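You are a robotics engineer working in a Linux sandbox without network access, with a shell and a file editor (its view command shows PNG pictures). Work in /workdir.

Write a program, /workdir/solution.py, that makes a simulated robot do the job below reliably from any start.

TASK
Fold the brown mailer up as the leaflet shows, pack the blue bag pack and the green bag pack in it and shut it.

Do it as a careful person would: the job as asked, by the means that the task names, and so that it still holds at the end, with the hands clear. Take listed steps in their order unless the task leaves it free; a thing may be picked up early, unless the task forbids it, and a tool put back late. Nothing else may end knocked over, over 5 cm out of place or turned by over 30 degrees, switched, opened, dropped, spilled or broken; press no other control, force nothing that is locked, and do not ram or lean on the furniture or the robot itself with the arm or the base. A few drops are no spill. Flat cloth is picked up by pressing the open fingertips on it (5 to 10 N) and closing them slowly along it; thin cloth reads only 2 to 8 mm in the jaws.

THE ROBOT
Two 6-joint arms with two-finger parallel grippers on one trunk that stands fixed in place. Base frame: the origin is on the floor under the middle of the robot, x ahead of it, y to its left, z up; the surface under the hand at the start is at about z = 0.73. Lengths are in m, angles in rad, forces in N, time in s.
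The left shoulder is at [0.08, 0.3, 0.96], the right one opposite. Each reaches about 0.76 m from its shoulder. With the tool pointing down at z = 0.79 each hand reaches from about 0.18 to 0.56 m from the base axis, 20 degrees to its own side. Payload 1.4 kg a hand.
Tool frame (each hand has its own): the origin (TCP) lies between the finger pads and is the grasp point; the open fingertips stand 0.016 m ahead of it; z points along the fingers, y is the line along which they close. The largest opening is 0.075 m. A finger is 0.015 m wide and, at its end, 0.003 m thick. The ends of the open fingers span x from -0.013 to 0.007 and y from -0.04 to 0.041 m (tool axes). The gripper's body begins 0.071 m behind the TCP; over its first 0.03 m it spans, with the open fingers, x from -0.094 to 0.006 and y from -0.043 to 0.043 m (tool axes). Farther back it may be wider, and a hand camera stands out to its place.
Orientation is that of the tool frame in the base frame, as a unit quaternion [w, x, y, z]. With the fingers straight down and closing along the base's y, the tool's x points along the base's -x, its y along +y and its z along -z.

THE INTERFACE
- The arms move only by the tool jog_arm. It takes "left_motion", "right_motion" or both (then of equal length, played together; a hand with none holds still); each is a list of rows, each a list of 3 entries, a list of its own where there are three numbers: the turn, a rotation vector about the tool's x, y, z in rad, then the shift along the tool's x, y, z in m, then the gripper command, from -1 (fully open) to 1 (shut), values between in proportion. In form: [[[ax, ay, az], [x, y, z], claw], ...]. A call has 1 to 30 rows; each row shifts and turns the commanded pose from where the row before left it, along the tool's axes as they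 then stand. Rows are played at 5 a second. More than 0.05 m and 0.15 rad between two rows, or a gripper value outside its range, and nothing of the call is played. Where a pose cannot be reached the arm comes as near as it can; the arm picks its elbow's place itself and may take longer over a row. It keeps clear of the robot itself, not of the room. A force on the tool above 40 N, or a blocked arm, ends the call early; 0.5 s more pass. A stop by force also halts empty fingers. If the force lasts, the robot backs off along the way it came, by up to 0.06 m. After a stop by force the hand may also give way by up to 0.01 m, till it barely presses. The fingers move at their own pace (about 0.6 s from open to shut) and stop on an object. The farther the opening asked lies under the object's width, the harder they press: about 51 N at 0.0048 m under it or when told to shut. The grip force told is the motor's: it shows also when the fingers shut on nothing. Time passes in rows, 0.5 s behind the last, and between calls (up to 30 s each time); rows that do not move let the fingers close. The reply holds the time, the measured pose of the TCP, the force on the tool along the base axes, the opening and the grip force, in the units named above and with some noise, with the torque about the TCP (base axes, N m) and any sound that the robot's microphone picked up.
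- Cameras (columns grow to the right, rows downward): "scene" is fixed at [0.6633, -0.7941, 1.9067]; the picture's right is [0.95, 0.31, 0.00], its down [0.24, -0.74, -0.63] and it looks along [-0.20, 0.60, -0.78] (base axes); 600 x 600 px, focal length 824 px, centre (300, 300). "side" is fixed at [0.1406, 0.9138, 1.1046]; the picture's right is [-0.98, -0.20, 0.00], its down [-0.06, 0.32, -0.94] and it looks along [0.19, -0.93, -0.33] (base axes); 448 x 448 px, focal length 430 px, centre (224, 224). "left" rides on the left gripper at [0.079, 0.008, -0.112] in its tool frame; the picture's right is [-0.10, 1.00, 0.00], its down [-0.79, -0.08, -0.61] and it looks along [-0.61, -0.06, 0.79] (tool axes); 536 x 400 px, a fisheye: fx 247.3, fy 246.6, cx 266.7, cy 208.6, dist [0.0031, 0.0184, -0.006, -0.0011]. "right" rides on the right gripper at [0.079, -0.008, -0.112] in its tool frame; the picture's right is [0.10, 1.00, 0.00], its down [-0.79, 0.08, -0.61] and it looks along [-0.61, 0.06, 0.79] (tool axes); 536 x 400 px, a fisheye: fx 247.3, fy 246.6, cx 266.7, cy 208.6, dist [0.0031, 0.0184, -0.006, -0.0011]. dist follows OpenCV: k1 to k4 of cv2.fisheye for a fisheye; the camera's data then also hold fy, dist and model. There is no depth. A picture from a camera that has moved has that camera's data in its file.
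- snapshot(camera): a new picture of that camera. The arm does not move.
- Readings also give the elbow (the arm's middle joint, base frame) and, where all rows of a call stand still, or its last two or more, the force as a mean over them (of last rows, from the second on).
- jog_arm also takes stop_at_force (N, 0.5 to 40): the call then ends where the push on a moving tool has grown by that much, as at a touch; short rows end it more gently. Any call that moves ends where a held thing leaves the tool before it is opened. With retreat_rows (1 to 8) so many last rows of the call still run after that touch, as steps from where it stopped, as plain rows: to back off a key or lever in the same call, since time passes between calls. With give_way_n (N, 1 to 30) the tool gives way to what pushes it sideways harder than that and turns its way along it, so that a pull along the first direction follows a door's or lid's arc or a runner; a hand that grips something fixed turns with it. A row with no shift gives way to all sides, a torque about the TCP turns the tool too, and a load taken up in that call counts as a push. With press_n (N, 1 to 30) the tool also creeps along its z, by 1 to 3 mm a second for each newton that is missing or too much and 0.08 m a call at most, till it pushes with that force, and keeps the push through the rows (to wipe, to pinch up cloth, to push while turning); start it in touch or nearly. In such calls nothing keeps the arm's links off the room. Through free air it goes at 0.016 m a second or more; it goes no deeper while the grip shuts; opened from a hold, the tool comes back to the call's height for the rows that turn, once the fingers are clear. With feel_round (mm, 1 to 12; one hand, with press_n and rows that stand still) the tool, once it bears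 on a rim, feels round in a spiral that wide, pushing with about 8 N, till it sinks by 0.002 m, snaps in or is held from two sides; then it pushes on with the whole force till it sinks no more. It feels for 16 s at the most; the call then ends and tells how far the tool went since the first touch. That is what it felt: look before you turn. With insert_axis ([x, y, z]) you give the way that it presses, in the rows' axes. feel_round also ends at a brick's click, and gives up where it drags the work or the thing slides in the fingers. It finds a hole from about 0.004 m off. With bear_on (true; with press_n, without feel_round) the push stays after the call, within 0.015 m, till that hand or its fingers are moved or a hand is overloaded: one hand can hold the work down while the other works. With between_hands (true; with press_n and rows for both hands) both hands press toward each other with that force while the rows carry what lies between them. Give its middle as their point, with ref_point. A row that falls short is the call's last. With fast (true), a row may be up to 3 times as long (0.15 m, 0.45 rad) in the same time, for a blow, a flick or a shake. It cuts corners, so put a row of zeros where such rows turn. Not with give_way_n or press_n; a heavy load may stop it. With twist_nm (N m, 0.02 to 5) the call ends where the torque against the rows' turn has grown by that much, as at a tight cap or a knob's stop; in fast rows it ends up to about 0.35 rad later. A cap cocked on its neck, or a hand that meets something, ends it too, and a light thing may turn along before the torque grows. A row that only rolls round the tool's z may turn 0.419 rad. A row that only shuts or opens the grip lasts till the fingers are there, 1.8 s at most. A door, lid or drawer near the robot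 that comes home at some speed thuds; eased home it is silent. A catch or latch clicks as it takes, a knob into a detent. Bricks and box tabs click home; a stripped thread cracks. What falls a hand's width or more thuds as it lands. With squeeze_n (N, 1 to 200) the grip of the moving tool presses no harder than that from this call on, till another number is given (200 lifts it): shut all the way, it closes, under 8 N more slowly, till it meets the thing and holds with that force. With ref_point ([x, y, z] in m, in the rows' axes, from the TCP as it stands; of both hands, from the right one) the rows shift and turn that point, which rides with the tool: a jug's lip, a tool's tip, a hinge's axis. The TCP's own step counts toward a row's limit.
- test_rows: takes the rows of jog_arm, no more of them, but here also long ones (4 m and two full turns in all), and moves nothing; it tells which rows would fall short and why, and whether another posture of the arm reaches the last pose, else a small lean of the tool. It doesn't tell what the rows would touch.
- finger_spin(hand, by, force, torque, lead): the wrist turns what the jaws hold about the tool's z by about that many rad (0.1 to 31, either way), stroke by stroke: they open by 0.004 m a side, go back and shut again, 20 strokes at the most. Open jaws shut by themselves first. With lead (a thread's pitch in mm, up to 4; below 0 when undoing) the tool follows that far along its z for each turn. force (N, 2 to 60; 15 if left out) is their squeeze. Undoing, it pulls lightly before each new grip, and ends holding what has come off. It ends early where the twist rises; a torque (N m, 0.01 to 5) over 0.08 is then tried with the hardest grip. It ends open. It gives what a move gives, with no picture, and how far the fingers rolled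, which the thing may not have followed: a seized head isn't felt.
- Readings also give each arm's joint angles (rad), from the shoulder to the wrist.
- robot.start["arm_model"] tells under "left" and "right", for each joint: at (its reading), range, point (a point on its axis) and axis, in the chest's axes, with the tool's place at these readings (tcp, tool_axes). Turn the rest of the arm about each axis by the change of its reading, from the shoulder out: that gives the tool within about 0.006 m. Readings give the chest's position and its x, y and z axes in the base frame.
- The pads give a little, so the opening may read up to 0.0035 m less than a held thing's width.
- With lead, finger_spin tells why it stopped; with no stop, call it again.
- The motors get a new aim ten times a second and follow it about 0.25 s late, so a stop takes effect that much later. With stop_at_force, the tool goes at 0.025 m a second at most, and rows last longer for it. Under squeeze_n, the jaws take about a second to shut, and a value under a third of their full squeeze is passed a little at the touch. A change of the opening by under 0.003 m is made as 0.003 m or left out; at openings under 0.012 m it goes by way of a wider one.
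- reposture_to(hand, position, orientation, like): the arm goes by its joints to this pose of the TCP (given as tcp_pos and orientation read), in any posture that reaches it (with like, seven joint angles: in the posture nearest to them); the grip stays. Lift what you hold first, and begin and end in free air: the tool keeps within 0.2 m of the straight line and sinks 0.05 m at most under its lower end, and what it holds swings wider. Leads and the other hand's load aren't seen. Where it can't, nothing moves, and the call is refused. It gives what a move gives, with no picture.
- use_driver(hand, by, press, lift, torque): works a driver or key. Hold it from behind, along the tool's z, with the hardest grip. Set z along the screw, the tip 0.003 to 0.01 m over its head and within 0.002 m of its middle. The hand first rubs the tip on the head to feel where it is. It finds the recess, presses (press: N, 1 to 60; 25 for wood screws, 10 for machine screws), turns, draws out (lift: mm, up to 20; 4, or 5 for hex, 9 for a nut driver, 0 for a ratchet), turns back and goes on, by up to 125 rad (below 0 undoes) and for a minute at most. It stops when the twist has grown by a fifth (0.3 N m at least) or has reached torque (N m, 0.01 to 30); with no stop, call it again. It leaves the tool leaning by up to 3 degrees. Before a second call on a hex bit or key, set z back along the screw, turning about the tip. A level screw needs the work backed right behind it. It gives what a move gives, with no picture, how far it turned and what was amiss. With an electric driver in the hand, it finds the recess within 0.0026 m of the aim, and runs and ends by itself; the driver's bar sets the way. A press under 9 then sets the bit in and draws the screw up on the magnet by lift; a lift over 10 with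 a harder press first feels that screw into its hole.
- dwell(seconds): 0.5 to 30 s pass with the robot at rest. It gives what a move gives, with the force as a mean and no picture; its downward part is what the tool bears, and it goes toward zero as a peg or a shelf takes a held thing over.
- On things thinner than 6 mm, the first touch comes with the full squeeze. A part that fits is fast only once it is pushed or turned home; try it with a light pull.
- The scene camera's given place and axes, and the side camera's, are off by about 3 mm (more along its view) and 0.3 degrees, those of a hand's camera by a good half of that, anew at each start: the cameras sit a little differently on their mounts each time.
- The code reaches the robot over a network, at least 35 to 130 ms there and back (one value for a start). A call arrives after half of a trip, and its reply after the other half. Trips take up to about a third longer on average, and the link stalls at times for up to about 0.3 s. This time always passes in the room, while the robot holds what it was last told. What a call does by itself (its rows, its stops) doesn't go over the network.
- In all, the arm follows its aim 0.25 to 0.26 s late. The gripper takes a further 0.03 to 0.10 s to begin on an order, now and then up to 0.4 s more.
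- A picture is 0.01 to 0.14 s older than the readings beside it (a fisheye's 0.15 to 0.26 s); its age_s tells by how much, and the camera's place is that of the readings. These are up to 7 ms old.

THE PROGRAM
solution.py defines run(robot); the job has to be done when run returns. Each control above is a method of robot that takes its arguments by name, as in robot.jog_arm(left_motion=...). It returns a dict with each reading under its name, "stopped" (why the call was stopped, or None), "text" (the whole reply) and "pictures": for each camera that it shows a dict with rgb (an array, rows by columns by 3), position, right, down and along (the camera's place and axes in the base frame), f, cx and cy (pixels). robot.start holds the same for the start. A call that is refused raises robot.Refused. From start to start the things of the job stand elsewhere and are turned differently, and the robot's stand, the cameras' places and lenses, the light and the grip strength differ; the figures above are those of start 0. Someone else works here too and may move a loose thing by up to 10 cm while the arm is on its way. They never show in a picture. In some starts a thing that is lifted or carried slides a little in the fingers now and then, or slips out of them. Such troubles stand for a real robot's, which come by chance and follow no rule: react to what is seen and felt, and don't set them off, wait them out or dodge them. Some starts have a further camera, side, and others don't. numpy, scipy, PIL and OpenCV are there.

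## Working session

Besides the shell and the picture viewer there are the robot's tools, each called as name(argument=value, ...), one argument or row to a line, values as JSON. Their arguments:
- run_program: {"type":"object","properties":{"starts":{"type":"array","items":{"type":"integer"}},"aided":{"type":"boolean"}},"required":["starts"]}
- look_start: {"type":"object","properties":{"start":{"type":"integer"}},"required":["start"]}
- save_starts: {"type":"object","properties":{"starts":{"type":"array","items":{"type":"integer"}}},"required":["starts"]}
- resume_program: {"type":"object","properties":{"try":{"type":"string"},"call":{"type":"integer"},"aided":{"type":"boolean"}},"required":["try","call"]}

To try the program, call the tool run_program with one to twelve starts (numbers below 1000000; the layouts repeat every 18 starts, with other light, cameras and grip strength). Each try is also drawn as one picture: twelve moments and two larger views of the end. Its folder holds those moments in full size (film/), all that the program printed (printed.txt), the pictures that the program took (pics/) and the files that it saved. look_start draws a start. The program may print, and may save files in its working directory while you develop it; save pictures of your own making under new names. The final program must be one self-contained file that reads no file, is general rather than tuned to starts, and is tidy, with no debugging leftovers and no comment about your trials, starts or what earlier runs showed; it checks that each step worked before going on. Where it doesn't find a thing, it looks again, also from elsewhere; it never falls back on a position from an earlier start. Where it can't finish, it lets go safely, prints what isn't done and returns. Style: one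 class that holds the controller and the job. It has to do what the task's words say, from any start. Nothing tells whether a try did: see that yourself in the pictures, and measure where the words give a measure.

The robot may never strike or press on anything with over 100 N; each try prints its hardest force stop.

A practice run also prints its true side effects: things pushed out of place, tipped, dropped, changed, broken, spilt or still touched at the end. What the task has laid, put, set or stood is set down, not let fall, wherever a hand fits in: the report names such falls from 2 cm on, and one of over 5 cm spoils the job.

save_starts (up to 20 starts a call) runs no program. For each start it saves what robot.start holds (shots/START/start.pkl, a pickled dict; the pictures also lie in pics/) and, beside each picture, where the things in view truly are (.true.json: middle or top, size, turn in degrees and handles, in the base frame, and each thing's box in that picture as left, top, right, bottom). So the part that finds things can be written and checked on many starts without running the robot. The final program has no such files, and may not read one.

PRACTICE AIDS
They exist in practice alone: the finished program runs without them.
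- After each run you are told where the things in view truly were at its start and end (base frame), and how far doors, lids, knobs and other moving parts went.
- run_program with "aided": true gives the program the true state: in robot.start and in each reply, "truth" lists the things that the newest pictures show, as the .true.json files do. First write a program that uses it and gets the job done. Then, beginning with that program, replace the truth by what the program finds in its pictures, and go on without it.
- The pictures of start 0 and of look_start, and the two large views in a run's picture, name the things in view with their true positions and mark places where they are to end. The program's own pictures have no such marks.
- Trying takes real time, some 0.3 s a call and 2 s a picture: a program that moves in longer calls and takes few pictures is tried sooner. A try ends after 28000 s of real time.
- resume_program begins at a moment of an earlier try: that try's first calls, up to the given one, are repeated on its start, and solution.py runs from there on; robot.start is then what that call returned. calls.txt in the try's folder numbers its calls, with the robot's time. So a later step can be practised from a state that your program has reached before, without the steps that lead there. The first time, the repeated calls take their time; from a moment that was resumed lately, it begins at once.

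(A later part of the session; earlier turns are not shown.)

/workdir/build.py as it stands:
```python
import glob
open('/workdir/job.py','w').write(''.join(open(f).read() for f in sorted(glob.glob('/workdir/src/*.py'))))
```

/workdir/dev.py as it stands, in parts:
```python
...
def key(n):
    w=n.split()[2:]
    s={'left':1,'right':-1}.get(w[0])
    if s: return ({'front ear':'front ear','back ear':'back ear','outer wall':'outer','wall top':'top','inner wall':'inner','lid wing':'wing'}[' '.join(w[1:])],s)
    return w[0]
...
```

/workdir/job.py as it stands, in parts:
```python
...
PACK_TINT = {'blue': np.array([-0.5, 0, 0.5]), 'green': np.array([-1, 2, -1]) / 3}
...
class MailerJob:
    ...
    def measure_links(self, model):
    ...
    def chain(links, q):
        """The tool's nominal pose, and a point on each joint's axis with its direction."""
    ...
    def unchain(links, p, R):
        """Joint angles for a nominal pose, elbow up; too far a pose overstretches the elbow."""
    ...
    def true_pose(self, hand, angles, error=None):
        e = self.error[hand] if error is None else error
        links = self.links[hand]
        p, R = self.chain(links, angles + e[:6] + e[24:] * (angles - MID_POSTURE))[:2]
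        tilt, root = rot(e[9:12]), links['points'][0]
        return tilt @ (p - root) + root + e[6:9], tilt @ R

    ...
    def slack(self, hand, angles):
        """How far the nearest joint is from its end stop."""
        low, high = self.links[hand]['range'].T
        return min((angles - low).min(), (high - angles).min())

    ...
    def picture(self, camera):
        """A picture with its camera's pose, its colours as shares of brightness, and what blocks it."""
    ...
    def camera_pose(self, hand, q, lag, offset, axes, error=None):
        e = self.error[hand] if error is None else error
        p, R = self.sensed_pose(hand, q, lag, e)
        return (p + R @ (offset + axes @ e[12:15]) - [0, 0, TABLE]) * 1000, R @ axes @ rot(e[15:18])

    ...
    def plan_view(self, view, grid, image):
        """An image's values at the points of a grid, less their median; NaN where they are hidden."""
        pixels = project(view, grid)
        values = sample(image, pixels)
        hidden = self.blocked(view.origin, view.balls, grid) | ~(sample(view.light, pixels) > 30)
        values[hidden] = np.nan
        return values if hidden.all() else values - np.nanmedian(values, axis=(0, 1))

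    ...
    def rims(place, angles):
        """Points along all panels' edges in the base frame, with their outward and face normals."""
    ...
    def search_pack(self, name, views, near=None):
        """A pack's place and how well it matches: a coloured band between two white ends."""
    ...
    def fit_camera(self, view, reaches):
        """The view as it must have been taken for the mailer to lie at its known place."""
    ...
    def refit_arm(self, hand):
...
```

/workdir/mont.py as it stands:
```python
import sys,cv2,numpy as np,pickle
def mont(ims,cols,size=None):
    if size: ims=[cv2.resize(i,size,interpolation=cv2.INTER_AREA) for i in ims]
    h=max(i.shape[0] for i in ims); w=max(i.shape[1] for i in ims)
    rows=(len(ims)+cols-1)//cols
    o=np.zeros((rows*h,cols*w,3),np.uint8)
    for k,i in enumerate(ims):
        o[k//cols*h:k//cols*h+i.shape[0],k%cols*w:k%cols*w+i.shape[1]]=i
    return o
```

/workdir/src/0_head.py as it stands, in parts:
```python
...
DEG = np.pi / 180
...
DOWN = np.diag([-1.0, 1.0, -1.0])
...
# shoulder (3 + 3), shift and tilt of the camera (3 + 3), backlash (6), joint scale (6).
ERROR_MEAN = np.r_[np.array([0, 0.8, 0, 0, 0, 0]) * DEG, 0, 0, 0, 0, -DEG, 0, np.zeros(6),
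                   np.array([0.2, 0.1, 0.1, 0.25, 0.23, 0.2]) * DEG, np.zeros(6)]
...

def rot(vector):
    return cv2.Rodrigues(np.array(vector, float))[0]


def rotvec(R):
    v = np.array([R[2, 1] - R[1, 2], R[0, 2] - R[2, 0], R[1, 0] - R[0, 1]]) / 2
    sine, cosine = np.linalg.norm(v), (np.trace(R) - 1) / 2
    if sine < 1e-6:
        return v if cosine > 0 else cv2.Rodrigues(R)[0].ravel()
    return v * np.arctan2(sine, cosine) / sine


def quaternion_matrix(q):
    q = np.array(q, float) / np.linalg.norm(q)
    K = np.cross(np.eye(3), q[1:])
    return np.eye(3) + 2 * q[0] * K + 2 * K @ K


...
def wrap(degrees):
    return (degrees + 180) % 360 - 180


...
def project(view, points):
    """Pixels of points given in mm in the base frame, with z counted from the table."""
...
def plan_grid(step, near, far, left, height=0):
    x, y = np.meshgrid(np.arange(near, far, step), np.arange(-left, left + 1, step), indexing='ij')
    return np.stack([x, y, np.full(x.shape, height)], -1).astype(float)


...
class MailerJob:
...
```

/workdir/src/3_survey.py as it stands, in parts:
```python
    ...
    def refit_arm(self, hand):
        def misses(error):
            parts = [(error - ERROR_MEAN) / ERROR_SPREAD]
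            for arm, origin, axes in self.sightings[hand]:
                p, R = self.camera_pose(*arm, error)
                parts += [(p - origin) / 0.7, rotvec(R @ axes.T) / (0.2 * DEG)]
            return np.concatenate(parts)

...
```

run_program(
  starts=[0,7,16],
  aided=true,
)

```text
start 0: the program ran to its end; ended at 273 s after 180 calls; force stops 0; side effects: none; picture: runs/039_start0/film.png
truly, at the start (base frame, m): brown mailer middle [0.349, 0.043, 0.731], turned 68.0 degrees; blue bag pack middle [0.283, 0.397, 0.738], turned 19.0 degrees; brown mailer inside top [0.345, 0.044, 0.733], turned 68.0 degrees; green bag pack middle [0.537, -0.073, 0.738], turned 99.0 degrees; brown mailer right back ear middle [0.314, 0.179, 0.731], turned to 0.0 degrees (shut 90.0, open 0.0); brown mailer right inner wall middle [0.418, 0.218, 0.731], turned to 0.0 degrees (shut 90.0, open 0.0); brown mailer right lid wing middle [0.233, 0.2, 0.731], turned to 0.0 degrees (shut 90.0, open 0.0); brown mailer right wall top middle [0.406, 0.188, 0.731], turned to 0.0 degrees (shut 90.0, open 0.0); brown mailer right outer wall middle [0.394, 0.157, 0.731], turned to -0.0 degrees (shut 90.0, open 0.0); brown mailer right front ear middle [0.467, 0.119, 0.731], turned to -0.0 degrees (shut 90.0, open 0.0); brown mailer back wall middle [0.271, 0.074, 0.731], turned to -0.0 degrees (shut 90.0, open 0.0); brown mailer lid middle [0.195, 0.104, 0.731], turned to -0.0 degrees (shut 90.0, open 0.0); brown mailer tuck flap middle [0.122, 0.132, 0.731], turned to -0.0 degrees (shut 90.0, open 0.0); brown mailer left inner wall middle [0.28, -0.132, 0.731], turned to 0.0 degrees (shut 90.0, open 0.0); brown mailer front wall middle [0.426, 0.012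, 0.731], turned to 0.0 degrees (shut 90.0, open 0.0); brown mailer left wall top middle [0.292, -0.102, 0.731], turned to 0.0 degrees (shut 90.0, open 0.0)
truly, at the end (base frame, m): brown mailer middle [0.409, -0.047, 0.732], turned -23.0 degrees; blue bag pack middle [0.379, 0.467, 0.738], turned -1.0 degrees; brown mailer inside top [0.411, -0.044, 0.733], turned -23.0 degrees; green bag pack middle [0.407, -0.463, 0.738], turned 1.0 degrees; brown mailer left lid wing middle [0.379, 0.146, 0.732], turned to 0.1 degrees (shut 90.0, open 0.0); brown mailer front wall middle [0.376, -0.124, 0.732], turned to 0.0 degrees (shut 90.0, open 0.0); brown mailer right front ear middle [0.481, -0.167, 0.732], turned to 0.1 degrees (shut 90.0, open 0.0); brown mailer tuck flap middle [0.504, 0.177, 0.732], turned to 0.1 degrees (shut 90.0, open 0.0); brown mailer left front ear middle [0.272, -0.078, 0.732], turned to 0.0 degrees (shut 90.0, open 0.0); brown mailer left back ear middle [0.337, 0.073, 0.732], turned to 0.1 degrees (shut 90.0, open 0.0); brown mailer lid middle [0.474, 0.105, 0.731], turned to 0.0 degrees (shut 90.0, open 0.0); brown mailer right outer wall middle [0.522, -0.095, 0.732], turned to 0.1 degrees (shut 90.0, open 0.0); brown mailer left inner wall middle [0.236, 0.026, 0.732], turned to 0.0 degrees (shut 90.0, open 0.0); brown mailer right wall top middle [0.552, -0.108, 0.732], turned to 0.3 degrees (shut 90.0, open 0.0); brown mailer left wall top middle [0.266, 0.014, 0.732], turned to 0.0 degrees (shut 90.0, open 0.0); brown mailer right inner wall middle [0.582, -0.121, 0.732], turned to 0.0 degrees (shut 90.0, open 0.0)
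truly, parts that move: brown mailer right back ear turns from 90 (shut) to 0 (open) degrees: 0 at the start, 0 to 0.1 on the way, 0.1 at the end; brown mailer right inner wall turns from 90 (shut) to 0 (open) degrees: 0 at the start, 0 to 0 on the way, 0 at the end; brown mailer right lid wing turns from 90 (shut) to 0 (open) degrees: 0 at the start, 0 to 0 on the way, 0 at the end; brown mailer right wall top turns from 90 (shut) to 0 (open) degrees: 0 at the start, 0 to 0.4 on the way, 0.3 at the end; brown mailer right outer wall turns from 90 (shut) to 0 (open) degrees: -0 at the start, -0 to 0.1 on the way, 0.1 at the end; brown mailer right front ear turns from 90 (shut) to 0 (open) degrees: -0 at the start, -0 to 0.1 on the way, 0.1 at the end; brown mailer back wall turns from 90 (shut) to 0 (open) degrees: -0 at the start, -0 to -0 on the way, -0 at the end; brown mailer lid turns from 90 (shut) to 0 (open) degrees: -0 at the start, -0 to -0 on the way, 0 at the end
MARK ready 180

start 7: the program ran to its end; ended at 8 s after 6 calls; force stops 0; side effects: none; picture: runs/039_start7/film.png
truly, at the start (base frame, m): brown mailer middle [0.428, -0.045, 0.731], turned -76.0 degrees; blue bag pack middle [0.487, 0.255, 0.738], turned 167.0 degrees; brown mailer inside top [0.431, -0.044, 0.733], turned -76.0 degrees; green bag pack middle [0.616, -0.266, 0.738], turned 96.0 degrees; brown mailer left front ear middle [0.321, 0.046, 0.731], turned to -0.0 degrees (shut 90.0, open 0.0); brown mailer left wall top middle [0.39, 0.107, 0.731], turned to 0.0 degrees (shut 90.0, open 0.0); brown mailer left inner wall middle [0.383, 0.138, 0.731], turned to 0.0 degrees (shut 90.0, open 0.0); brown mailer left outer wall middle [0.398, 0.075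, 0.731], turned to -0.0 degrees (shut 90.0, open 0.0); brown mailer left back ear middle [0.48, 0.085, 0.731], turned to 0.0 degrees (shut 90.0, open 0.0); brown mailer front wall middle [0.347, -0.065, 0.731], turned to 0.0 degrees (shut 90.0, open 0.0); brown mailer back wall middle [0.509, -0.025, 0.731], turned to -0.0 degrees (shut 90.0, open 0.0); brown mailer left lid wing middle [0.564, 0.095, 0.731], turned to 0.0 degrees (shut 90.0, open 0.0); brown mailer right front ear middle [0.375, -0.175, 0.731], turned to -0.0 degrees (shut 90.0, open 0.0); brown mailer lid middle [0.588, -0.005, 0.731], turned to -0.0 degrees (shut 90.0, open 0.0); brown mailer right outer wall middle [0.457, -0.164, 0.731], turned to -0.0 degrees (shut 90.0, open 0.0); brown mailer right back ear middle [0.534, -0.136, 0.731], turned to 0.0 degrees (shut 90.0, open 0.0)
truly, at the end (base frame, m): brown mailer middle [0.428, -0.045, 0.731], turned -76.0 degrees; blue bag pack middle [0.487, 0.255, 0.738], turned 167.0 degrees; brown mailer inside top [0.431, -0.044, 0.733], turned -76.0 degrees; green bag pack middle [0.616, -0.266, 0.738], turned 96.0 degrees; brown mailer back wall middle [0.509, -0.025, 0.731], turned to -0.0 degrees (shut 90.0, open 0.0); brown mailer left back ear middle [0.48, 0.085, 0.731], turned to 0.0 degrees (shut 90.0, open 0.0); brown mailer left outer wall middle [0.398, 0.075, 0.731], turned to -0.0 degrees (shut 90.0, open 0.0); brown mailer left wall top middle [0.39, 0.107, 0.731], turned to 0.0 degrees (shut 90.0, open 0.0); brown mailer front wall middle [0.347, -0.065, 0.731], turned to 0.0 degrees (shut 90.0, open 0.0); brown mailer lid middle [0.588, -0.005, 0.731], turned to -0.0 degrees (shut 90.0, open 0.0); brown mailer left front ear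 middle [0.321, 0.046, 0.731], turned to -0.0 degrees (shut 90.0, open 0.0); brown mailer left lid wing middle [0.564, 0.095, 0.731], turned to 0.0 degrees (shut 90.0, open 0.0); brown mailer left inner wall middle [0.383, 0.138, 0.731], turned to 0.0 degrees (shut 90.0, open 0.0); brown mailer right back ear middle [0.534, -0.136, 0.731], turned to 0.0 degrees (shut 90.0, open 0.0); brown mailer right outer wall middle [0.457, -0.164, 0.731], turned to -0.0 degrees (shut 90.0, open 0.0); brown mailer right lid wing middle [0.613, -0.106, 0.731], turned to 0.0 degrees (shut 90.0, open 0.0)
truly, parts that move: brown mailer left front ear turns from 90 (shut) to 0 (open) degrees: -0 at the start, -0 to -0 on the way, -0 at the end; brown mailer left wall top turns from 90 (shut) to 0 (open) degrees: 0 at the start, 0 to 0 on the way, 0 at the end; brown mailer left inner wall turns from 90 (shut) to 0 (open) degrees: 0 at the start, 0 to 0 on the way, 0 at the end; brown mailer left outer wall turns from 90 (shut) to 0 (open) degrees: -0 at the start, -0 to -0 on the way, -0 at the end; brown mailer left back ear turns from 90 (shut) to 0 (open) degrees: 0 at the start, 0 to 0 on the way, 0 at the end; brown mailer front wall turns from 90 (shut) to 0 (open) degrees: 0 at the start, 0 to 0 on the way, 0 at the end; brown mailer back wall turns from 90 (shut) to 0 (open) degrees: -0 at the start, -0 to -0 on the way, -0 at the end; brown mailer left lid wing turns from 90 (shut) to 0 (open) degrees: 0 at the start, 0 to 0 on the way, 0 at the end
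REACH left 5 7 [ 0.7  1.5 -0.1  1.7  1.5 -0.2]
TROUBLE reach

start 16: the program ran to its end; ended at 3 s after 4 calls; force stops 0; side effects: none; picture: runs/039_start16/film.png
truly, at the start (base frame, m): brown mailer middle [0.508, -0.143, 0.731], turned 29.0 degrees; blue bag pack middle [0.609, 0.276, 0.738], turned 138.0 degrees; brown mailer inside top [0.506, -0.139, 0.733], turned 29.0 degrees; green bag pack middle [0.58, -0.358, 0.738], turned -87.0 degrees; brown mailer left inner wall middle [0.344, -0.235, 0.731], turned to -0.0 degrees (shut 90.0, open 0.0); brown mailer left front ear middle [0.449, -0.27, 0.731], turned to -0.0 degrees (shut 90.0, open 0.0); brown mailer left wall top middle [0.372, -0.219, 0.731], turned to -0.0 degrees (shut 90.0, open 0.0); brown mailer left outer wall middle [0.401, -0.203, 0.731], turned to -0.0 degrees (shut 90.0, open 0.0)
truly, at the end (base frame, m): brown mailer middle [0.508, -0.143, 0.731], turned 29.0 degrees; blue bag pack middle [0.609, 0.276, 0.738], turned 138.0 degrees; brown mailer inside top [0.506, -0.139, 0.733], turned 29.0 degrees; green bag pack middle [0.58, -0.358, 0.738], turned -87.0 degrees; brown mailer left inner wall middle [0.344, -0.235, 0.731], turned to -0.0 degrees (shut 90.0, open 0.0); brown mailer left wall top middle [0.372, -0.219, 0.731], turned to -0.0 degrees (shut 90.0, open 0.0); brown mailer left front ear middle [0.449, -0.27, 0.731], turned to -0.0 degrees (shut 90.0, open 0.0); brown mailer left outer wall middle [0.401, -0.203, 0.731], turned to -0.0 degrees (shut 90.0, open 0.0); brown mailer left back ear middle [0.369, -0.127, 0.731], turned to 0.0 degrees (shut 90.0, open 0.0); brown mailer front wall middle [0.549, -0.215, 0.731],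 turned to 0.0 degrees (shut 90.0, open 0.0); brown mailer tuck flap middle [0.389, 0.07, 0.731], turned to -0.0 degrees (shut 90.0, open 0.0); brown mailer left lid wing middle [0.337, -0.049, 0.731], turned to 0.0 degrees (shut 90.0, open 0.0); brown mailer back wall middle [0.467, -0.07, 0.731], turned to -0.0 degrees (shut 90.0, open 0.0)
truly, parts that move: brown mailer left inner wall turns from 90 (shut) to 0 (open) degrees: -0 at the start, -0 to -0 on the way, -0 at the end; brown mailer left front ear turns from 90 (shut) to 0 (open) degrees: -0 at the start, -0 to -0 on the way, -0 at the end; brown mailer left wall top turns from 90 (shut) to 0 (open) degrees: -0 at the start, -0 to -0 on the way, -0 at the end; brown mailer left outer wall turns from 90 (shut) to 0 (open) degrees: -0 at the start, -0 to -0 on the way, -0 at the end; brown mailer left back ear turns from 90 (shut) to 0 (open) degrees: 0 at the start, 0 to 0 on the way, 0 at the end; brown mailer front wall turns from 90 (shut) to 0 (open) degrees: 0 at the start, 0 to 0 on the way, 0 at the end; brown mailer tuck flap turns from 90 (shut) to 0 (open) degrees: -0 at the start, -0 to -0 on the way, -0 at the end; brown mailer left lid wing turns from 90 (shut) to 0 (open) degrees: 0 at the start, 0 to 0 on the way, 0 at the end
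REACH left 7 15 [ 0.2  1.   0.5  1.6  1.6 -0.2]
TROUBLE reach
```

```bash
cd /workdir; cat runs/039_start0/full.txt; cat runs/039_start7/full.txt runs/039_start16/full.txt
```

```text
[2] blank [346.1  41.8 158.3] 0.97 188 err [-2.9 -1.2  0.3]
[4] blank [346.1  41.8 158.3] 0.97 187 err [-2.9 -1.2  0.3]
[6] camera [2.8 0.4 5.5] [2.4 1.4 0.7] 0.90 136
[8] camera [ 1.9 -0.7 -1.2] [ 0.3  0.3 -0.5] 0.79 131
[10] camera [-1.   5.8 -1.1] [-0.3 -1.1 -0.7] 0.91 106
[13] camera [-15.    7.2  -3. ] [ 2.  -0.3 -1.6] 0.96 95
[15] camera [ 5.8 -8.9 -4.7] [1.8 1.  0.1] 0.88 104
[17] camera [ 5.3 -3.3 -4.1] [ 0.5 -1.1  0. ] 0.94 116
[19] blank [346.1  41.8 158.2] 0.97 188 err [-2.9 -1.2  0.2]
[22] pack blue [280. 400.  18.] 0.72 err [-3.  3. -1.]
[24] near blue [280.5 402.   20. ] 0.89 err [-2.5  5.   1. ]
[26] gripped l[ 201.1 -309.     2.7] F[-0.3 -0.   2.7] w54.0 | [349  43 158] z-0 t0 
[27] aside l[ 136.7 -408.8    3.6] F[-1.2 -0.   1.9] w54.0 | [349  43 158] z-0 t0 
[29] laid blue [377.  473.5   0. ] 0.91 err [-2.   6.5  1. ]
[32] pack green [500. -96.  90.] 0.45 err [-37. -23.  -9.]
[35] pack green [532. -76.  96.] 0.30 err [-5. -3. -3.]
[38] pack green [524. -92. 102.] 0.50 err [-13. -19.   3.]
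[41] pack green [532. -72. 102.] 0.74 err [-5.  1.  3.]
[46] pack green [ 448. -136.   96.] 0.74 err [-27. -23.  -4.]
[48] near green [ 463.5 -122.   100. ] 0.74 err [-11.5  -9.    0. ]
[50] near green [ 465.5 -120.   100. ] 0.77 err [-9.5 -7.   0. ]
[52] gripped r[-168.2  106.2    2.6] F[-1.7 -0.8  3.8] w53.8 | [349  43 158] z-0 t0 
[53] aside r[-211.3  466.8    0.5] F[-0.1 -0.6  3.1] w53.8 | [349  43 158] z-0 t0 
[55] laid green [ 363.5 -471.     0. ] 0.72 err [-43.5  -8.   -1. ]
[57] blank [346.1  41.8 158.3] 0.95 188 err [-2.9 -1.2  0.3]
[63] blank [390.9 -21.7 129.4] 0.51 545 err [-2.1 -0.7 -0.6]
[67] blank [387.9 -15.4 128.7] 0.34 652 err [-5.1  5.6 -1.3]
[71] blank [389.9 -22.  129.3] 0.40 607 err [-3.1 -1.  -0.7]
[75] blank [389.3 -20.2 128.9] 0.69 630 err [-3.7  0.8 -1.1]
[81] blank [412.6 -52.5 105.7] 0.48 584 err [-2.4 -2.5 -0.3]
[85] blank [411.9 -50.8 105.4] 0.39 682 err [-3.1 -0.8 -0.6]
[89] blank [411.5 -51.  105.4] 0.42 630 err [-3.5 -1.  -0.6]
[93] blank [411.3 -50.7 105.3] 0.65 642 err [-3.7 -0.7 -0.7]
[99] blank [422.1 -56.3  83.9] 0.54 562 err [-1.9 -0.3 -0.1]
[103] blank [421.2 -56.7  84.2] 0.42 695 err [-2.8 -0.7  0.2]
[107] blank [421.3 -56.9  84.2] 0.34 673 err [-2.7 -0.9  0.2]
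[111] blank [420.7 -56.6  84.1] 0.63 567 err [-3.3 -0.6  0.1]
[117] blank [413.9 -51.7  69.5] 0.52 557 err [-0.1 -0.7 -0.5]
[121] blank [411.  -51.7  70.2] 0.36 700 err [-3.  -0.7  0.2]
[125] blank [411.2 -52.1  70.3] 0.35 683 err [-2.8 -1.1  0.3]
[129] blank [411.2 -51.7  70.1] 0.65 564 err [-2.8 -0.7  0.1]
[135] blank [410.  -49.5  66.4] 0.48 559 err [ 1.  -2.5 -0.6]
[139] blank [406.1 -48.   66.7] 0.35 702 err [-2.9 -1.  -0.3]
[143] blank [406.2 -48.3  66.7] 0.36 682 err [-2.8 -1.3 -0.3]
[147] blank [405.8 -47.7  66.5] 0.64 568 err [-3.2 -0.7 -0.5]
[149] blank [406.3 -48.4  66.7] 0.98 235 err [-2.7 -1.4 -0.3]
[151] camera [ 1.6 -1.5  0.2] [ 0.3  0.4 -0.1] 0.95 137
[153] camera [1.5 0.2 0.3] [ 0.4  0.3 -0.5] 0.83 150
[155] camera [-0.9  3.6 -2.7] [-0.2 -1.2  0.1] 0.91 138
[157] camera [-3.2  1.4 -3.4] [ 0.3 -0.4  0.3] 0.95 154
[159] camera [-1.1 -1.7 -0.1] [ 0.1 -0.2  0.5] 0.92 171
[161] camera [ 0.2  0.3 -0.2] [-0.6  0.2 -0.2] 0.89 148
[163] camera [-3.6  2.2 -0.4] [-0.3  0.2  0.4] 0.96 166
[166] camera [3.  2.7 0.6] [ 0.4 -0.1  0.6] 0.94 138
[168] camera [ 1.7 -3.9  0.2] [ 0.7  0.4 -0.1] 0.97 137
[170] camera [ 1.  -0.5 -3. ] [-0.2 -0.7 -0.3] 0.94 134
[172] camera [ 0.5 -1.4  2.1] [ 0.  -0.3  0.5] 0.92 139
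[174] camera [ 0.1 -1.7 -0.6] [ 0.   0.2 -0. ] 0.99 173
[176] camera [ 1.1 -0.6  0.5] [ 0.1  0.2 -0. ] 0.91 136
[178] camera [ 1.7 -0.3 -0.9] [0.4 0.2 0.3] 0.97 158
[180] blank [406.3 -48.4  66.7] 0.98 235 err [-2.7 -1.4 -0.3]
[2] blank [423.2 -43.6  13.7] 0.98 125 err [-4.8  1.4 -0.3]
[4] blank [423.2 -43.6  13.7] 0.98 125 err [-4.8  1.4 -0.3]
[6] camera [ 2.1 10.8  1.5] [1.3 3.8 0.6] 0.97 137
[6] end l[39.8 37.9 94.7] F[-5.6  7.4 -0.6] w75.1 r[-202.6 -312.7  191.1] F[ 2.5 -2.5  0.4] w75.1 | [428 -45  14] z-0 t0 
[2] blank [ 508.6 -143.2  119.2] 0.94 235 err [ 0.6 -0.2  0.2]
[4] blank [ 508.7 -143.2  119.2] 0.97 235 err [ 0.7 -0.2  0.2]
[4] end l[574.4 -80.6 185.2] F[ 0.6 -0.4  0.9] w75.0 r[-116.9  299.4  191.6] F[-4.5 -2.5  0.6] w75.0 | [ 508 -143  119] z-0 t0 
```

```bash
cd /workdir && cat > off.py <<'E'
"""offline: rebuild views from a run's log"""
import build,pickle,glob,sys,time
from dev import *
from mont import mont
class Rb: start=dict(pickle.load(open('/workdir/shots/14/start.pkl','rb')));Refused=Exception
def load(run):
    D=pickle.load(open(glob.glob(f'/workdir/runs/{run}*/log.pkl')[0],'rb'));d=MailerJob(Rb);d.links=D['links'];d.trace=d.report=lambda *a:None
    return d,{e['n']:e for e in D['log']}
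def view(d,e,error=None):
    d.reading=e['r'];d.target=dict(e['target']);d.error=dict(error or e['error']);d.place=e['place'].copy();d.angle=dict(e['angle'])
    class R:
        def snapshot(camera): return {'pictures':{camera:e['cam']}}
    d.robot=R;return d.picture(e['c'])
def tplace(e):
    m=e['truth']['brown mailer'];return np.array([m['centre'][0]*1000,m['centre'][1]*1000,wrap(m['yaw']+90)])
def tangles(e): return {key(n):t['now'] for n,t in e['truth'].items() if 'now' in t}
def overlay(d,v,place=None,angle=None,col=(0,255,255)):
    im=v.lens['rgb'][:,:,::-1].copy();P=project(v,d.rims(d.place if place is None else place,angle or d.angle)[0])
    for p in P:
        if np.isfinite(p).all() and np.abs(p).max()<2000: cv2.circle(im,(int(p[0]*8+.5),int(p[1]*8+.5)),5,col,-1,cv2.LINE_AA,3)
    return im
E
cat > s1.py <<'E'
from off import *
d,L=load('039_start0');ims=[]
for n in(21,31,34,37,40,48,55,24):
    e=L[n];v=view(d,e);name='blue' if n in(21,24) else 'green'
    t=e['truth'][name+' bag pack'];c=np.array(t['centre'])*1000-[0,0,722]
    g=plan_grid(2,-100,100,100,17)+[c[0],c[1],0]
    s=d.plan_view(view(d,e),plan_grid(4,80,850,680,13),v.tint)
    st=d.plan_view(v,g,v.tint)@PACK_TINT[name]
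    print(n,e['c'],c,np.nanpercentile(st,[50,80,90,95,99]).round(3)*1000,np.isnan(st).mean())
    im=cv2.resize(v.lens['rgb'][:,:,::-1],(402,300));ims.append(np.hstack([im,cv2.cvtColor(cv2.resize(np.uint8(np.nan_to_num(np.clip(st*2500+50,0,255))),(300,300)),cv2.COLOR_GRAY2BGR)]))
cv2.imwrite('v/a.png',mont(ims,2))
E
python s1.py
```

```text
21 left [283. 397.  16.] [0. 1. 1. 1. 2.] 0.9058415841584159
31 right [537. -73.  16.] [-1.  0. 35. 82. 91.] 0.0
34 right [537. -73.  16.] [-1.  1. 41. 79. 92.] 0.000594059405940594
37 right [537. -73.  16.] [-1.  0. 36. 85. 90.] 0.0
40 left [537. -73.  16.] [-1.  0. 31. 77. 97.] 0.0
48 right [ 475. -113.   16.] [-3.  0. 32. 69. 75.] 0.14693069306930692
55 right [ 407. -463.   16.] [-1. -0. 40. 89. 91.] 0.18524752475247525
24 left [283. 397.  16.] [ -0.   1.  73. 117. 124.] 0.1781188118811881
```

View /workdir/v/a.png

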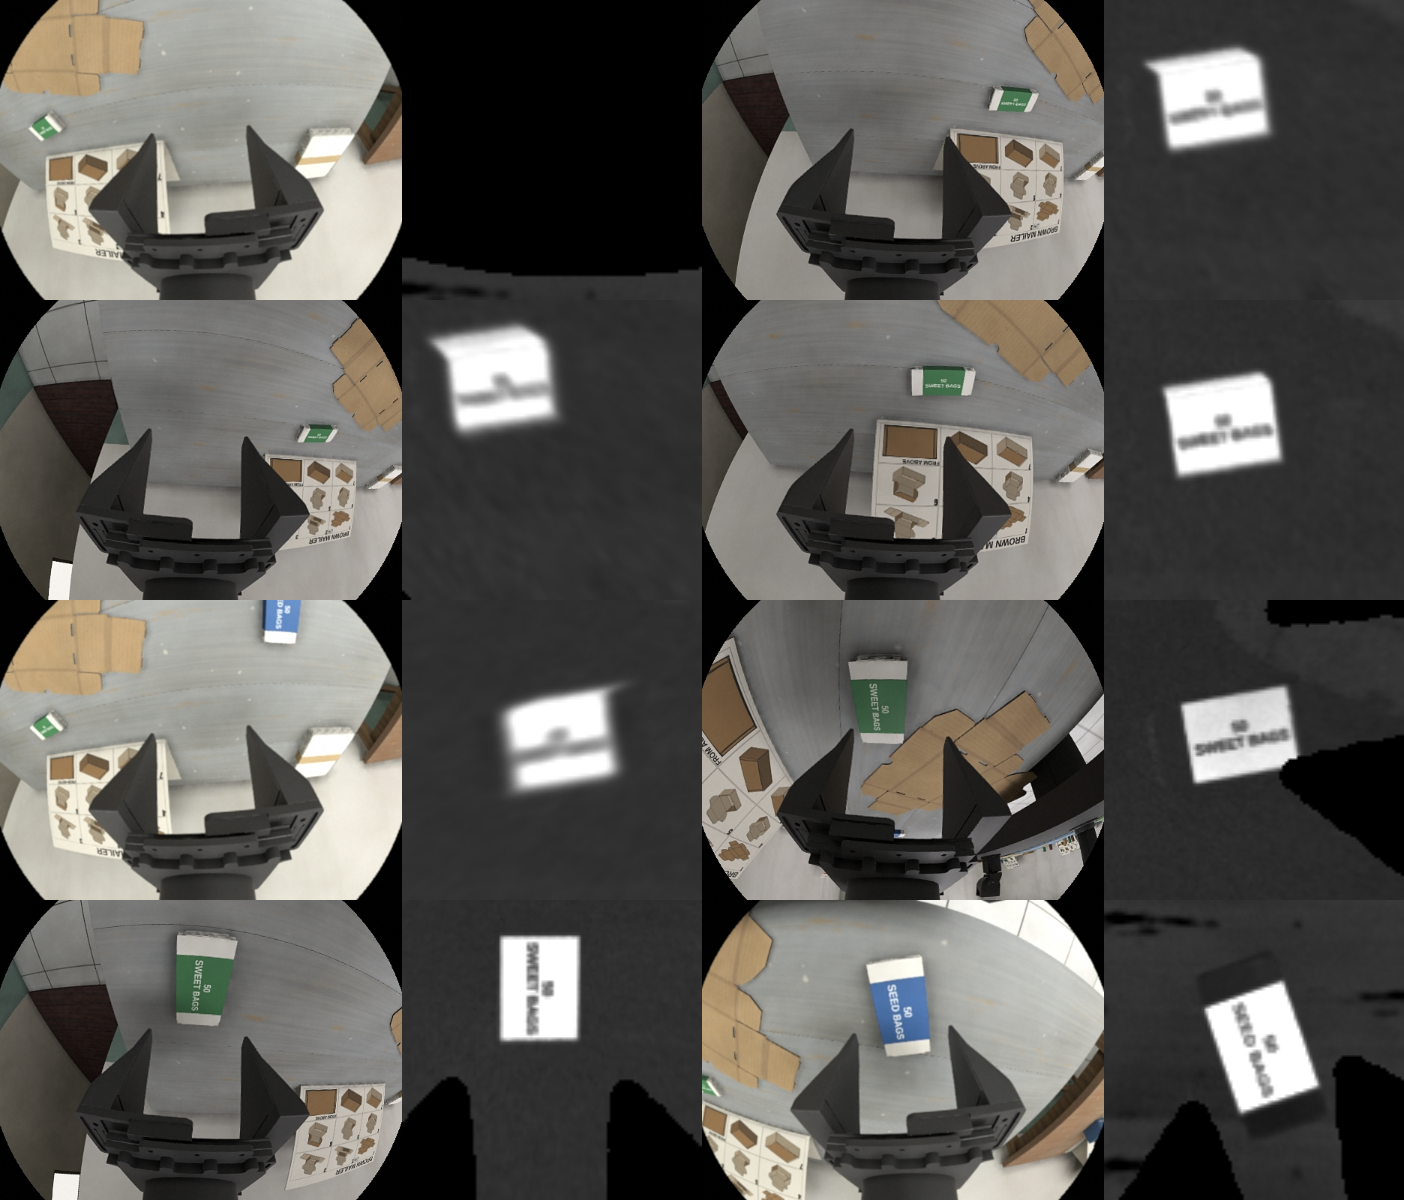

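```bash
cd /workdir && ls runs | head -20; ls old; sed -n 1,60p old/a3.py; ls runs/004_*/
```

```text
002_start7
003_start4
004_start10
004_start7
005_start0
006_start4
007_start4
008_start4
009_start4
010_start4
011_start4
012_start14
013_start14
014_start14
015_start0
016_start14
017_start14
018_start14
019_start14
020_start14
a1.py
a2.py
a3.py
a4.py
a5.py
a6.py
a7.py
a8.py
chk.py
dev.py
e1.py
geo.py
outl.py
import pickle,sys
from blank import *
from scipy.optimize import least_squares
np.set_printoptions(precision=2,suppress=True,linewidth=200)
def grav(K,q):
    p,R,P,A=K.fk(q,True)
    ms=[(1,(P[1]+P[2])/2,1.2),(2,(P[2]+P[3])/2,1.0),(3,(P[3]+P[4])/2,0.45),(4,P[5],0.4),(5,p+R@[-0.03,0,-0.1],0.7)]
    t=np.zeros(6)
    for j,c,m in ms:
        for i in range(j+1): t[i]+=A[i]@np.cross(c-P[i],[0,0,-9.81*m])
    return t
for run in sys.argv[1:]:
 D=pickle.load(open(f'runs/{run}/log.pkl','rb'));res=pickle.load(open(f'runs/{run}/fit.pkl','rb'))
 for hh in ('left','right'):
  K=Kin(D['model'][hh]);dat=[]
  for h,e,x,C,n in res:
    if h!=hh: continue
    q=np.array(e['r'][h+'_joint angles'])[J];p,R=K.fk(q);cp=np.array(e['cam']['position'])
    p1=np.array(e['r'][h+'_tcp_pos'])
    dt=cp+x[:3]+rv(x[3:])@(p1-cp)-p1
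    qc,_=K.ik(*e['cmd'][h],q)
    dat.append((q,p+dt,rv(x[3:])@R,np.tanh((qc-q)/0.004),np.degrees(qc-q)))
  def f(z,use):
    o=[]
    for q,pt,Rt,s,g in dat:
        p,R=K.fk(q+np.radians(z[:6]+z[6:12]*s+z[12:18]*g+z[30:36]*(q-[.5,.8,1.3,.7,1.6,0])))
        p=rv(np.radians(z[27:30]))@(p-K.pt[0])+K.pt[0]+z[18:21]/1000+R@z[21:24]/1000;R=rv(np.radians(z[27:30]))@R@rv(np.radians(z[24:27]))
        o.append(np.r_[(p-pt)*1000,np.degrees(logR(R@Rt.T))*3])
    return np.r_[np.ravel(o),z*np.where(use,0.1,100)]
  print(run,hh)
  for name,idx in [('off',[0]),('off+base',[0,3]),('off+tool',[0,4,5]),('off+tool+bl',[0,1,4,5]),('off+base+bl',[0,1,3]),('off+bl+g+tool',[0,1,2,4,5,7]),('off+bl+g+base',[0,1,2,3,7]),('all',range(8))]:
    use=np.zeros(36,bool);b=[0,6,12,18,21,24,27,30,36]
    for i in idx: use[b[i]:b[i+1]]=True
    S=least_squares(f,np.zeros(36),args=(use,));r=S.fun[:-36].reshape(-1,6);r[:,3:]/=3
    print('  ',name.ljust(15),np.sqrt((r**2).mean(0)))
  print('    off',S.x[:6],'bl',S.x[6:12],'g',S.x[12:18],'\n    base',S.x[18:21],S.x[27:30],'tool',S.x[21:24],S.x[24:27],'sg',S.x[30:])
runs/004_start10/:
calls.txt
film
film.png
fit.pkl
log.pkl
pics
printed.txt
solution.py

runs/004_start7/:
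calls.txt
film
film.png
fit.pkl
log.pkl
pics
printed.txt
solution.py
```

```bash
cd /workdir && cat > s2.py <<'E'
from off import *
np.set_printoptions(precision=1,suppress=True,linewidth=200)
sets=[]
for run,st in(('004_start7',7),('004_start10',10)):
    D=pickle.load(open(f'runs/{run}/log.pkl','rb'));res=pickle.load(open(f'runs/{run}/fit.pkl','rb'))
    class R: start=pickle.load(open(f'shots/{st}/start.pkl','rb'))
    d=MailerJob(R)
    for h,name in NAME.items():
        S=[]
        for hh,e,x,C,n in res:
            if hh!=name: continue
            q=np.array(e['r'][name+'_joint angles'])[JOINTS];p=np.array(e['r'][name+'_tcp_pos']);Rr=quaternion_matrix(e['r'][name+'_orientation'])
            c=e['cam'];ax=np.array([c['right'],c['down'],c['along']]).T
            qc=d.unchain(d.links[h],*e['cmd'][name])
            S.append(((h,q,qc-q,Rr.T@(c['position']-p),Rr.T@ax),(np.array(c['position'])+x[:3]-[0,0,TABLE])*1000,rot(x[3:])@ax))
        sets.append((run,st,h,d.links[h],S,np.array(R.start[name+'_joint angles'])[JOINTS]))
d,L=load('039_start0');S={1:[],-1:[]};R0=pickle.load(open('shots/0/start.pkl','rb'))
fin=L[max(L)]['error']
for n,e in L.items():
    if e['kind']=='snap' and e['c']!='scene' and (n<19 or n>149 or 60<n<148):
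        v=view(d,e,fin);d.place=tplace(e);s,sh,c=d.fit_camera(v,(20,12,8,5,3,2,2))
        if sh>.7 and c>80: S[v.arm[0]].append((v.arm,s.origin,s.axes))
for h in S: sets.append(('039',0,h,d.links[h],S[h],np.array(R0[NAME[h]+'_joint angles'])[JOINTS]))
pickle.dump(sets,open('sets.pkl','wb'))
E
python s2.py; cat > s3.py <<'E'
from off import *
np.set_printoptions(precision=1,suppress=True,linewidth=200)
d=MailerJob(Rb)
for run,st,h,links,S,q0 in pickle.load(open('sets.pkl','rb')):
    d.links[h]=links;d.sightings[h]=S;d.error[h]=ERROR_MEAN.copy();d.refit_arm(h);d.refit_arm(h);e=d.error[h]
    r=np.array([np.r_[d.camera_pose(*a)[0]-o,rotvec(d.camera_pose(*a)[1]@x.T)/DEG] for a,o,x in S])
    print(run,h,len(S),'rms',np.sqrt((r**2).mean(0)).round(2)*[1,1,1,10,10,10])
    print('   off',e[:6]/DEG,'shift',e[6:9]*1000,'tilt',e[9:12]/DEG,'cam',e[12:15]*1000,e[15:18]/DEG,'bl',e[18:24]/DEG*10,'sc',e[24:]*100)
    print('   err at start',(d.true_pose(h,q0)[0]-d.chain(links,q0)[0])*1000,d.chain(links,q0)[0]*1000)
    best=min((np.linalg.norm(d.true_pose(h,q)[0]-d.chain(links,q)[0])*1000,x,y,z) for x in range(200,600,25) for y in range(-400,500,25) for z in (0,100,200,300) for q in [d.unchain(links,np.array([x,y*h,z+730])/1000,DOWN)] if d.slack(h,q)>0);print('   min',best)
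E
python s3.py
```

```text
004_start7 1 22 rms [1.4 1.3 0.9 3.5 4.5 3.8]
   off [-0.7  1.8 -0.5  4.1 -0.1  0.5] shift [12.2 -2.5 -0.7] tilt [-0.2 -1.4  0.1] cam [ 0.6 -1.7  1. ] [-0.3 -0.6 -0.5] bl [2.1 1.4 1.  5.4 5.2 8.8] sc [ 0.5  0.6 -0.1 -1.1 -1.3 -0.5]
   err at start [2.8 7.9 1.9] [320.   87.1 941.7]
   min (np.float64(3.379012281631723), 475, 375, 200)
004_start7 -1 22 rms [1.3 1.4 0.7 3.5 3.6 3.4]
   off [ 0.1  1.4 -0.1 -4.3 -0.4 -4.8] shift [-14.    2.4   4. ] tilt [ 0.2 -1.   0. ] cam [ 1.3  1.  -3.4] [-0.1 -0.5 -0.5] bl [2.3 0.5 0.9 6.3 6.2 9.8] sc [ 0.3  0.5  0.1 -0.9 -1.3 -0.5]
   err at start [  0.8 -12.6  -1.3] [ 311.4 -538.9  941.7]
   min (np.float64(1.6520403019664314), 275, 300, 0)
004_start10 1 22 rms [1.1 0.7 0.8 2.7 2.7 2.4]
   off [ 0.1  1.3 -0.8 -0.2  1.3  2.1] shift [-5.  -1.8 -0.6] tilt [-0.2 -0.8 -0. ] cam [ 2.3  0.9 -0.3] [-0.2 -0.  -0.2] bl [2.  1.2 1.1 5.3 3.4 6.4] sc [-0.   0.7  0.2 -0.6 -1.  -0.4]
   err at start [-3.8  1.9 -1.7] [296.3 558.5 941.5]
   min (np.float64(0.7096619834659302), 375, 300, 200)
004_start10 -1 22 rms [0.9 1.1 1.2 3.6 4.5 3.1]
   off [ 0.6  1.1  0.8  4.7 -0.2  2.7] shift [26.2 -5.  -2.7] tilt [ 0.4 -1.2  0.1] cam [-1.  -0.8  0. ] [-0.1 -0.   0.1] bl [2.1 1.4 0.7 5.9 5.1 9.5] sc [ 0.2  0.1  0.1 -0.3 -1.2 -0.3]
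   err at start [ 6.9  9.3 -1.9] [ 281.3 -434.6  977. ]
   min (np.float64(0.4752432588173984), 225, 300, 100)
039 1 30 rms [1.7 1.4 0.8 1.9 2.3 3.6]
   off [ 0.6  0.9 -0.4  3.1  1.6  1.2] shift [11.5  1.3 -2.5] tilt [-0.1 -0.9 -0. ] cam [ 1.1  1.7 -0.2] [-0.3 -0.2 -0.2] bl [1.9 1.  1.2 1.7 1.5 0.6] sc [-0.   0.6  0.3 -0.2  0.2 -0.2]
   err at start [-0.5  2.6  2.1] [324.  297.9 985. ]
   min (np.float64(0.34533242494569233), 525, 300, 0)
039 -1 30 rms [1.9 1.6 0.9 2.  1.7 3.7]
   off [-0.4  1.3 -0.4 -1.8 -1.7  1.1] shift [-8.8 -1.8 -1.6] tilt [-0.1 -1.1 -0. ] cam [ 1.3  0.2 -2.4] [-0.2  0.1 -0.1] bl [0.1 1.  1.4 1.5 0.3 0.2] sc [-0.1  0.7  0.1 -0.5 -0.   0.2]
   err at start [ 0.4 -2.  -2.2] [ 369.9 -453.   942.2]
   min (np.float64(1.1889272446229235), 250, 350, 300)
```

```bash
cd /workdir && cat > s3.py <<'E'
from off import *
np.set_printoptions(precision=1,suppress=True,linewidth=200)
d=MailerJob(Rb);sets=pickle.load(open('sets.pkl','rb'))
a0=sets[0][4][0][0],sets[1][4][0][0]
for run,name,st in(('018_start14','d',14),('007_start4','cal',4),('015_start0','cal',0)):
    try: s=pickle.load(open(f'runs/{run}/state_{name}.pkl','rb'))
    except Exception as e: print(run,e);continue
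    for h,n in NAME.items():
        a=a0[h<0];S=[((h,q,lag,a[3],a[4]),(p+R@a[3]-[0,0,TABLE])*1000,R@a[4]) for q,lag,p,R in s['obs'][n]]
        sets.append((run,st,h,d.measure_links(s['model'][n]),S,None))
for run,st,h,links,S,q0 in sets:
    d.links[h]=links;d.sightings[h]=S;d.error[h]=ERROR_MEAN.copy();d.refit_arm(h);d.refit_arm(h);e=d.error[h]
    E=lambda x,y,z:(lambda q:(d.true_pose(h,q)[0]-d.chain(links,q)[0])*1000)(d.unchain(links,np.array([x,y*h,z+730])/1000,DOWN))
    print(run,h,len(S),'off',e[:6]/DEG,'shift',e[6:9]*1000,'tilt',e[9:12]/DEG,'home',E(324,300,255),E(400,300,60),E(400,200,60))
pickle.dump(sets,open('sets2.pkl','wb'))
E
python s3.py
```

```text
015_start0 [Errno 2] No such file or directory: 'runs/015_start0/state_cal.pkl'
004_start7 1 22 off [-0.7  1.8 -0.5  4.1 -0.1  0.5] shift [12.2 -2.5 -0.7] tilt [-0.2 -1.4  0.1] home [-1.8  0.7  4. ] [-3.2  1.1  2.8] [-1.4  5.5  2.6]
004_start7 -1 22 off [ 0.1  1.4 -0.1 -4.3 -0.4 -4.8] shift [-14.    2.4   4. ] tilt [ 0.2 -1.   0. ] home [ 5.2 -0.2  1. ] [ 2.8  0.4 -0. ] [ 2.   4.2 -0. ]
004_start10 1 22 off [ 0.1  1.3 -0.8 -0.2  1.3  2.1] shift [-5.  -1.8 -0.6] tilt [-0.2 -0.8 -0. ] home [-0.7  0.1  0.9] [-1.2 -0.8 -1. ] [-0.5 -1.4 -1.1]
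004_start10 -1 22 off [ 0.6  1.1  0.8  4.7 -0.2  2.7] shift [26.2 -5.  -2.7] tilt [ 0.4 -1.2  0.1] home [ 3.  -0.1 -0.3] [0.7 2.  0.5] [ 0.5 -5.   0.6]
039 1 30 off [ 0.6  0.9 -0.4  3.1  1.6  1.2] shift [11.5  1.3 -2.5] tilt [-0.1 -0.9 -0. ] home [-0.5  2.5  2.2] [-0.1  1.4  1.2] [0.5 4.7 0.7]
039 -1 30 off [-0.4  1.3 -0.4 -1.8 -1.7  1.1] shift [-8.8 -1.8 -1.6] tilt [-0.1 -1.1 -0. ] home [-0.   2.3 -0.9] [-0.2  1.6 -2.1] [-1.   2.8 -2.2]
018_start14 1 6 off [-0.5  0.2  0.8 -3.  -0.2  1.2] shift [-10.9  -4.3   2.4] tilt [ 0.4 -1.1  0.1] home [-2.9 -3.   2.1] [-1.6 -0.6  3.8] [-0.7 -2.6  3.1]
018_start14 -1 6 off [-0.1  0.9  0.3 -1.9  0.2  0. ] shift [-4.7  2.1  2.8] tilt [ 0.1 -0.6 -0. ] home [ 2.1  1.1 -0.2] [ 0.4  1.2 -0.5] [ 0.5  2.  -0.7]
007_start4 1 14 off [-0.  -0.1  1.9  0.2  0.1  0.9] shift [10.2 -1.3  3.1] tilt [-0.2 -0.8 -0. ] home [ 0.7 -0.7  0.7] [-1.7 -1.2  3.1] [-0.8  1.8  3.2]
007_start4 -1 14 off [ 0.2  0.8 -0.1 -1.6  1.4 -3.6] shift [-6.7  6.1  0.5] tilt [-0.3 -0.8  0. ] home [0.9 0.5 0.7] [ 0.6 -0.3  0.1] [ 1.1  1.1 -1. ]
```

```bash
cd /workdir && python - <<'E'
s=open('src/0_head.py').read()
a=s.index("ERROR_MEAN =");b=s.index("def rot(")
s=s[:a]+"""ERROR_MEAN = np.r_[np.array([0, 1.1, 0, 0, 0, 0]) * DEG, -0.003, 0, 0, 0, -DEG, 0, np.zeros(6),
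                   np.array([0.2, 0.1, 0.1, 0.2, 0.2, 0.15]) * DEG, 0, 0.005, 0.001, -0.004, -0.004, -0.002]
ERROR_SPREAD = np.r_[np.array([0.6, 0.6, 0.7, 3.5, 1.2, 3]) * DEG, 0.02, 0.008, 0.005, np.array([0.3, 0.3, 0.5]) * DEG,
                     0.0014, 0.0014, 0.0025, [0.25 * DEG] * 3, [0.06 * DEG] * 3, [0.12 * DEG] * 3, [0.003] * 6]


"""+s[b:]
open('src/0_head.py','w').write(s)
s=open('src/3_survey.py').read()
s=s.replace("""        def misses(error):
            parts = [(error - ERROR_MEAN) / ERROR_SPREAD]
""","""        \"\"\"Fit the arm's errors to its sightings; straight ahead of its shoulder it reads nearly true.\"\"\"
        ahead = np.array([0.4, hand * 0.3, 0.85])
        q = self.unchain(self.links[hand], ahead, DOWN)

        def misses(error):
            parts = [(error - ERROR_MEAN) / ERROR_SPREAD, (self.true_pose(hand, q, error)[0] - ahead) / 0.004]
""")
open('src/3_survey.py','w').write(s)
E
cat > s3.py <<'E'
from off import *
np.set_printoptions(precision=1,suppress=True,linewidth=200)
d,L=load('039_start0');fin=L[max(L)]['error'];S={1:[],-1:[]}
for n,e in L.items():
    if e['kind']=='snap' and e['c']!='scene' and (n<19 or n>149):
        v=view(d,e,fin);s,sh,c=d.fit_camera(v,(20,12,8,5,3,2,2));S[v.arm[0]].append((v.arm,s.origin,s.axes))
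def tiperr(a,o,x):
    p,R=d.camera_pose(*a);t=a[4].T@(np.array([0,0,16])-a[3]*1000)
    return np.r_[p+R@t-o-x@t,rotvec(R@x.T)/DEG]
for h in S:
    for name,base in(('all',S[h]),('late',S[h][3:])):
        r=[]
        for i in range(len(base)):
            d.sightings[h]=base[:i]+base[i+1:];d.error[h]=ERROR_MEAN.copy();d.refit_arm(h);r.append(tiperr(*base[i]))
        print(h,name,np.sqrt((np.array(r)**2).mean(0)),np.linalg.norm(np.array(r)[:,:3],axis=1))
    d.sightings[h]=S[h][:3];d.error[h]=ERROR_MEAN.copy();d.refit_arm(h);print('first3',np.array([np.linalg.norm(tiperr(*s)[:3]) for s in S[h]]))
E=dict(d.error)
for n,name in((31,'green'),(34,'green'),(37,'green'),(48,'green'),(55,'green'),(24,'blue'),(29,'blue')):
    v=view(d,L[n],E);t=L[n]['truth'][name+' bag pack'];t=np.r_[np.array(t['centre'][:2])*1000,t['yaw']]
    p,s=d.search_pack(name,[v]);q,s2=d.search_pack(name,[v],t);print(n,p-t,round(s,2),q-t,round(s2,2))
E
python s3.py
```

```text
1 all [1.  0.9 1.  0.3 0.3 0.3] [2.  1.4 1.3 1.  1.7 1.6 1.5 1.5 1.4 2.8]
1 late [1.3 0.8 1.  0.3 0.3 0.3] [0.9 2.  1.5 1.2 1.  2.3 3.1]
first3 [1.1 0.7 0.8 1.4 1.5 1.4 2.3 3.1 2.7 3. ]
-1 all [1.2 1.5 0.8 0.3 0.3 0.3] [4.4 1.8 1.8 1.8 0.9 1.1 0.9 2.3 1.7 0.6]
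-1 late [0.9 1.2 0.8 0.2 0.2 0.2] [2.7 1.3 0.7 1.8 1.8 1.8 0.4]
first3 [2.9 1.2 1.4 1.8 2.  1.3 1.3 2.2 1.6 2.5]
31 [-9. -3.  3.] 0.71 [-13.  -7.   0.] 0.76
34 [-5. -3.  3.] 0.71 [-11.5  -7.    0. ] 0.75
37 [-1. -7. -3.] 0.7 [-5.5 -8.5  0. ] 0.78
48 [-7. -3.  2.] 0.71 [-5.5 -4.   0. ] 0.81
55 [-11.  -5.  -1.] 0.8 [-16.  -4.   0.] 0.84
24 [-3.  3. -1.] 0.8 [-4.  2.  0.] 0.89
29 [-3.  5.  1.] 0.83 [-2.5  3.5  0. ] 0.9
```

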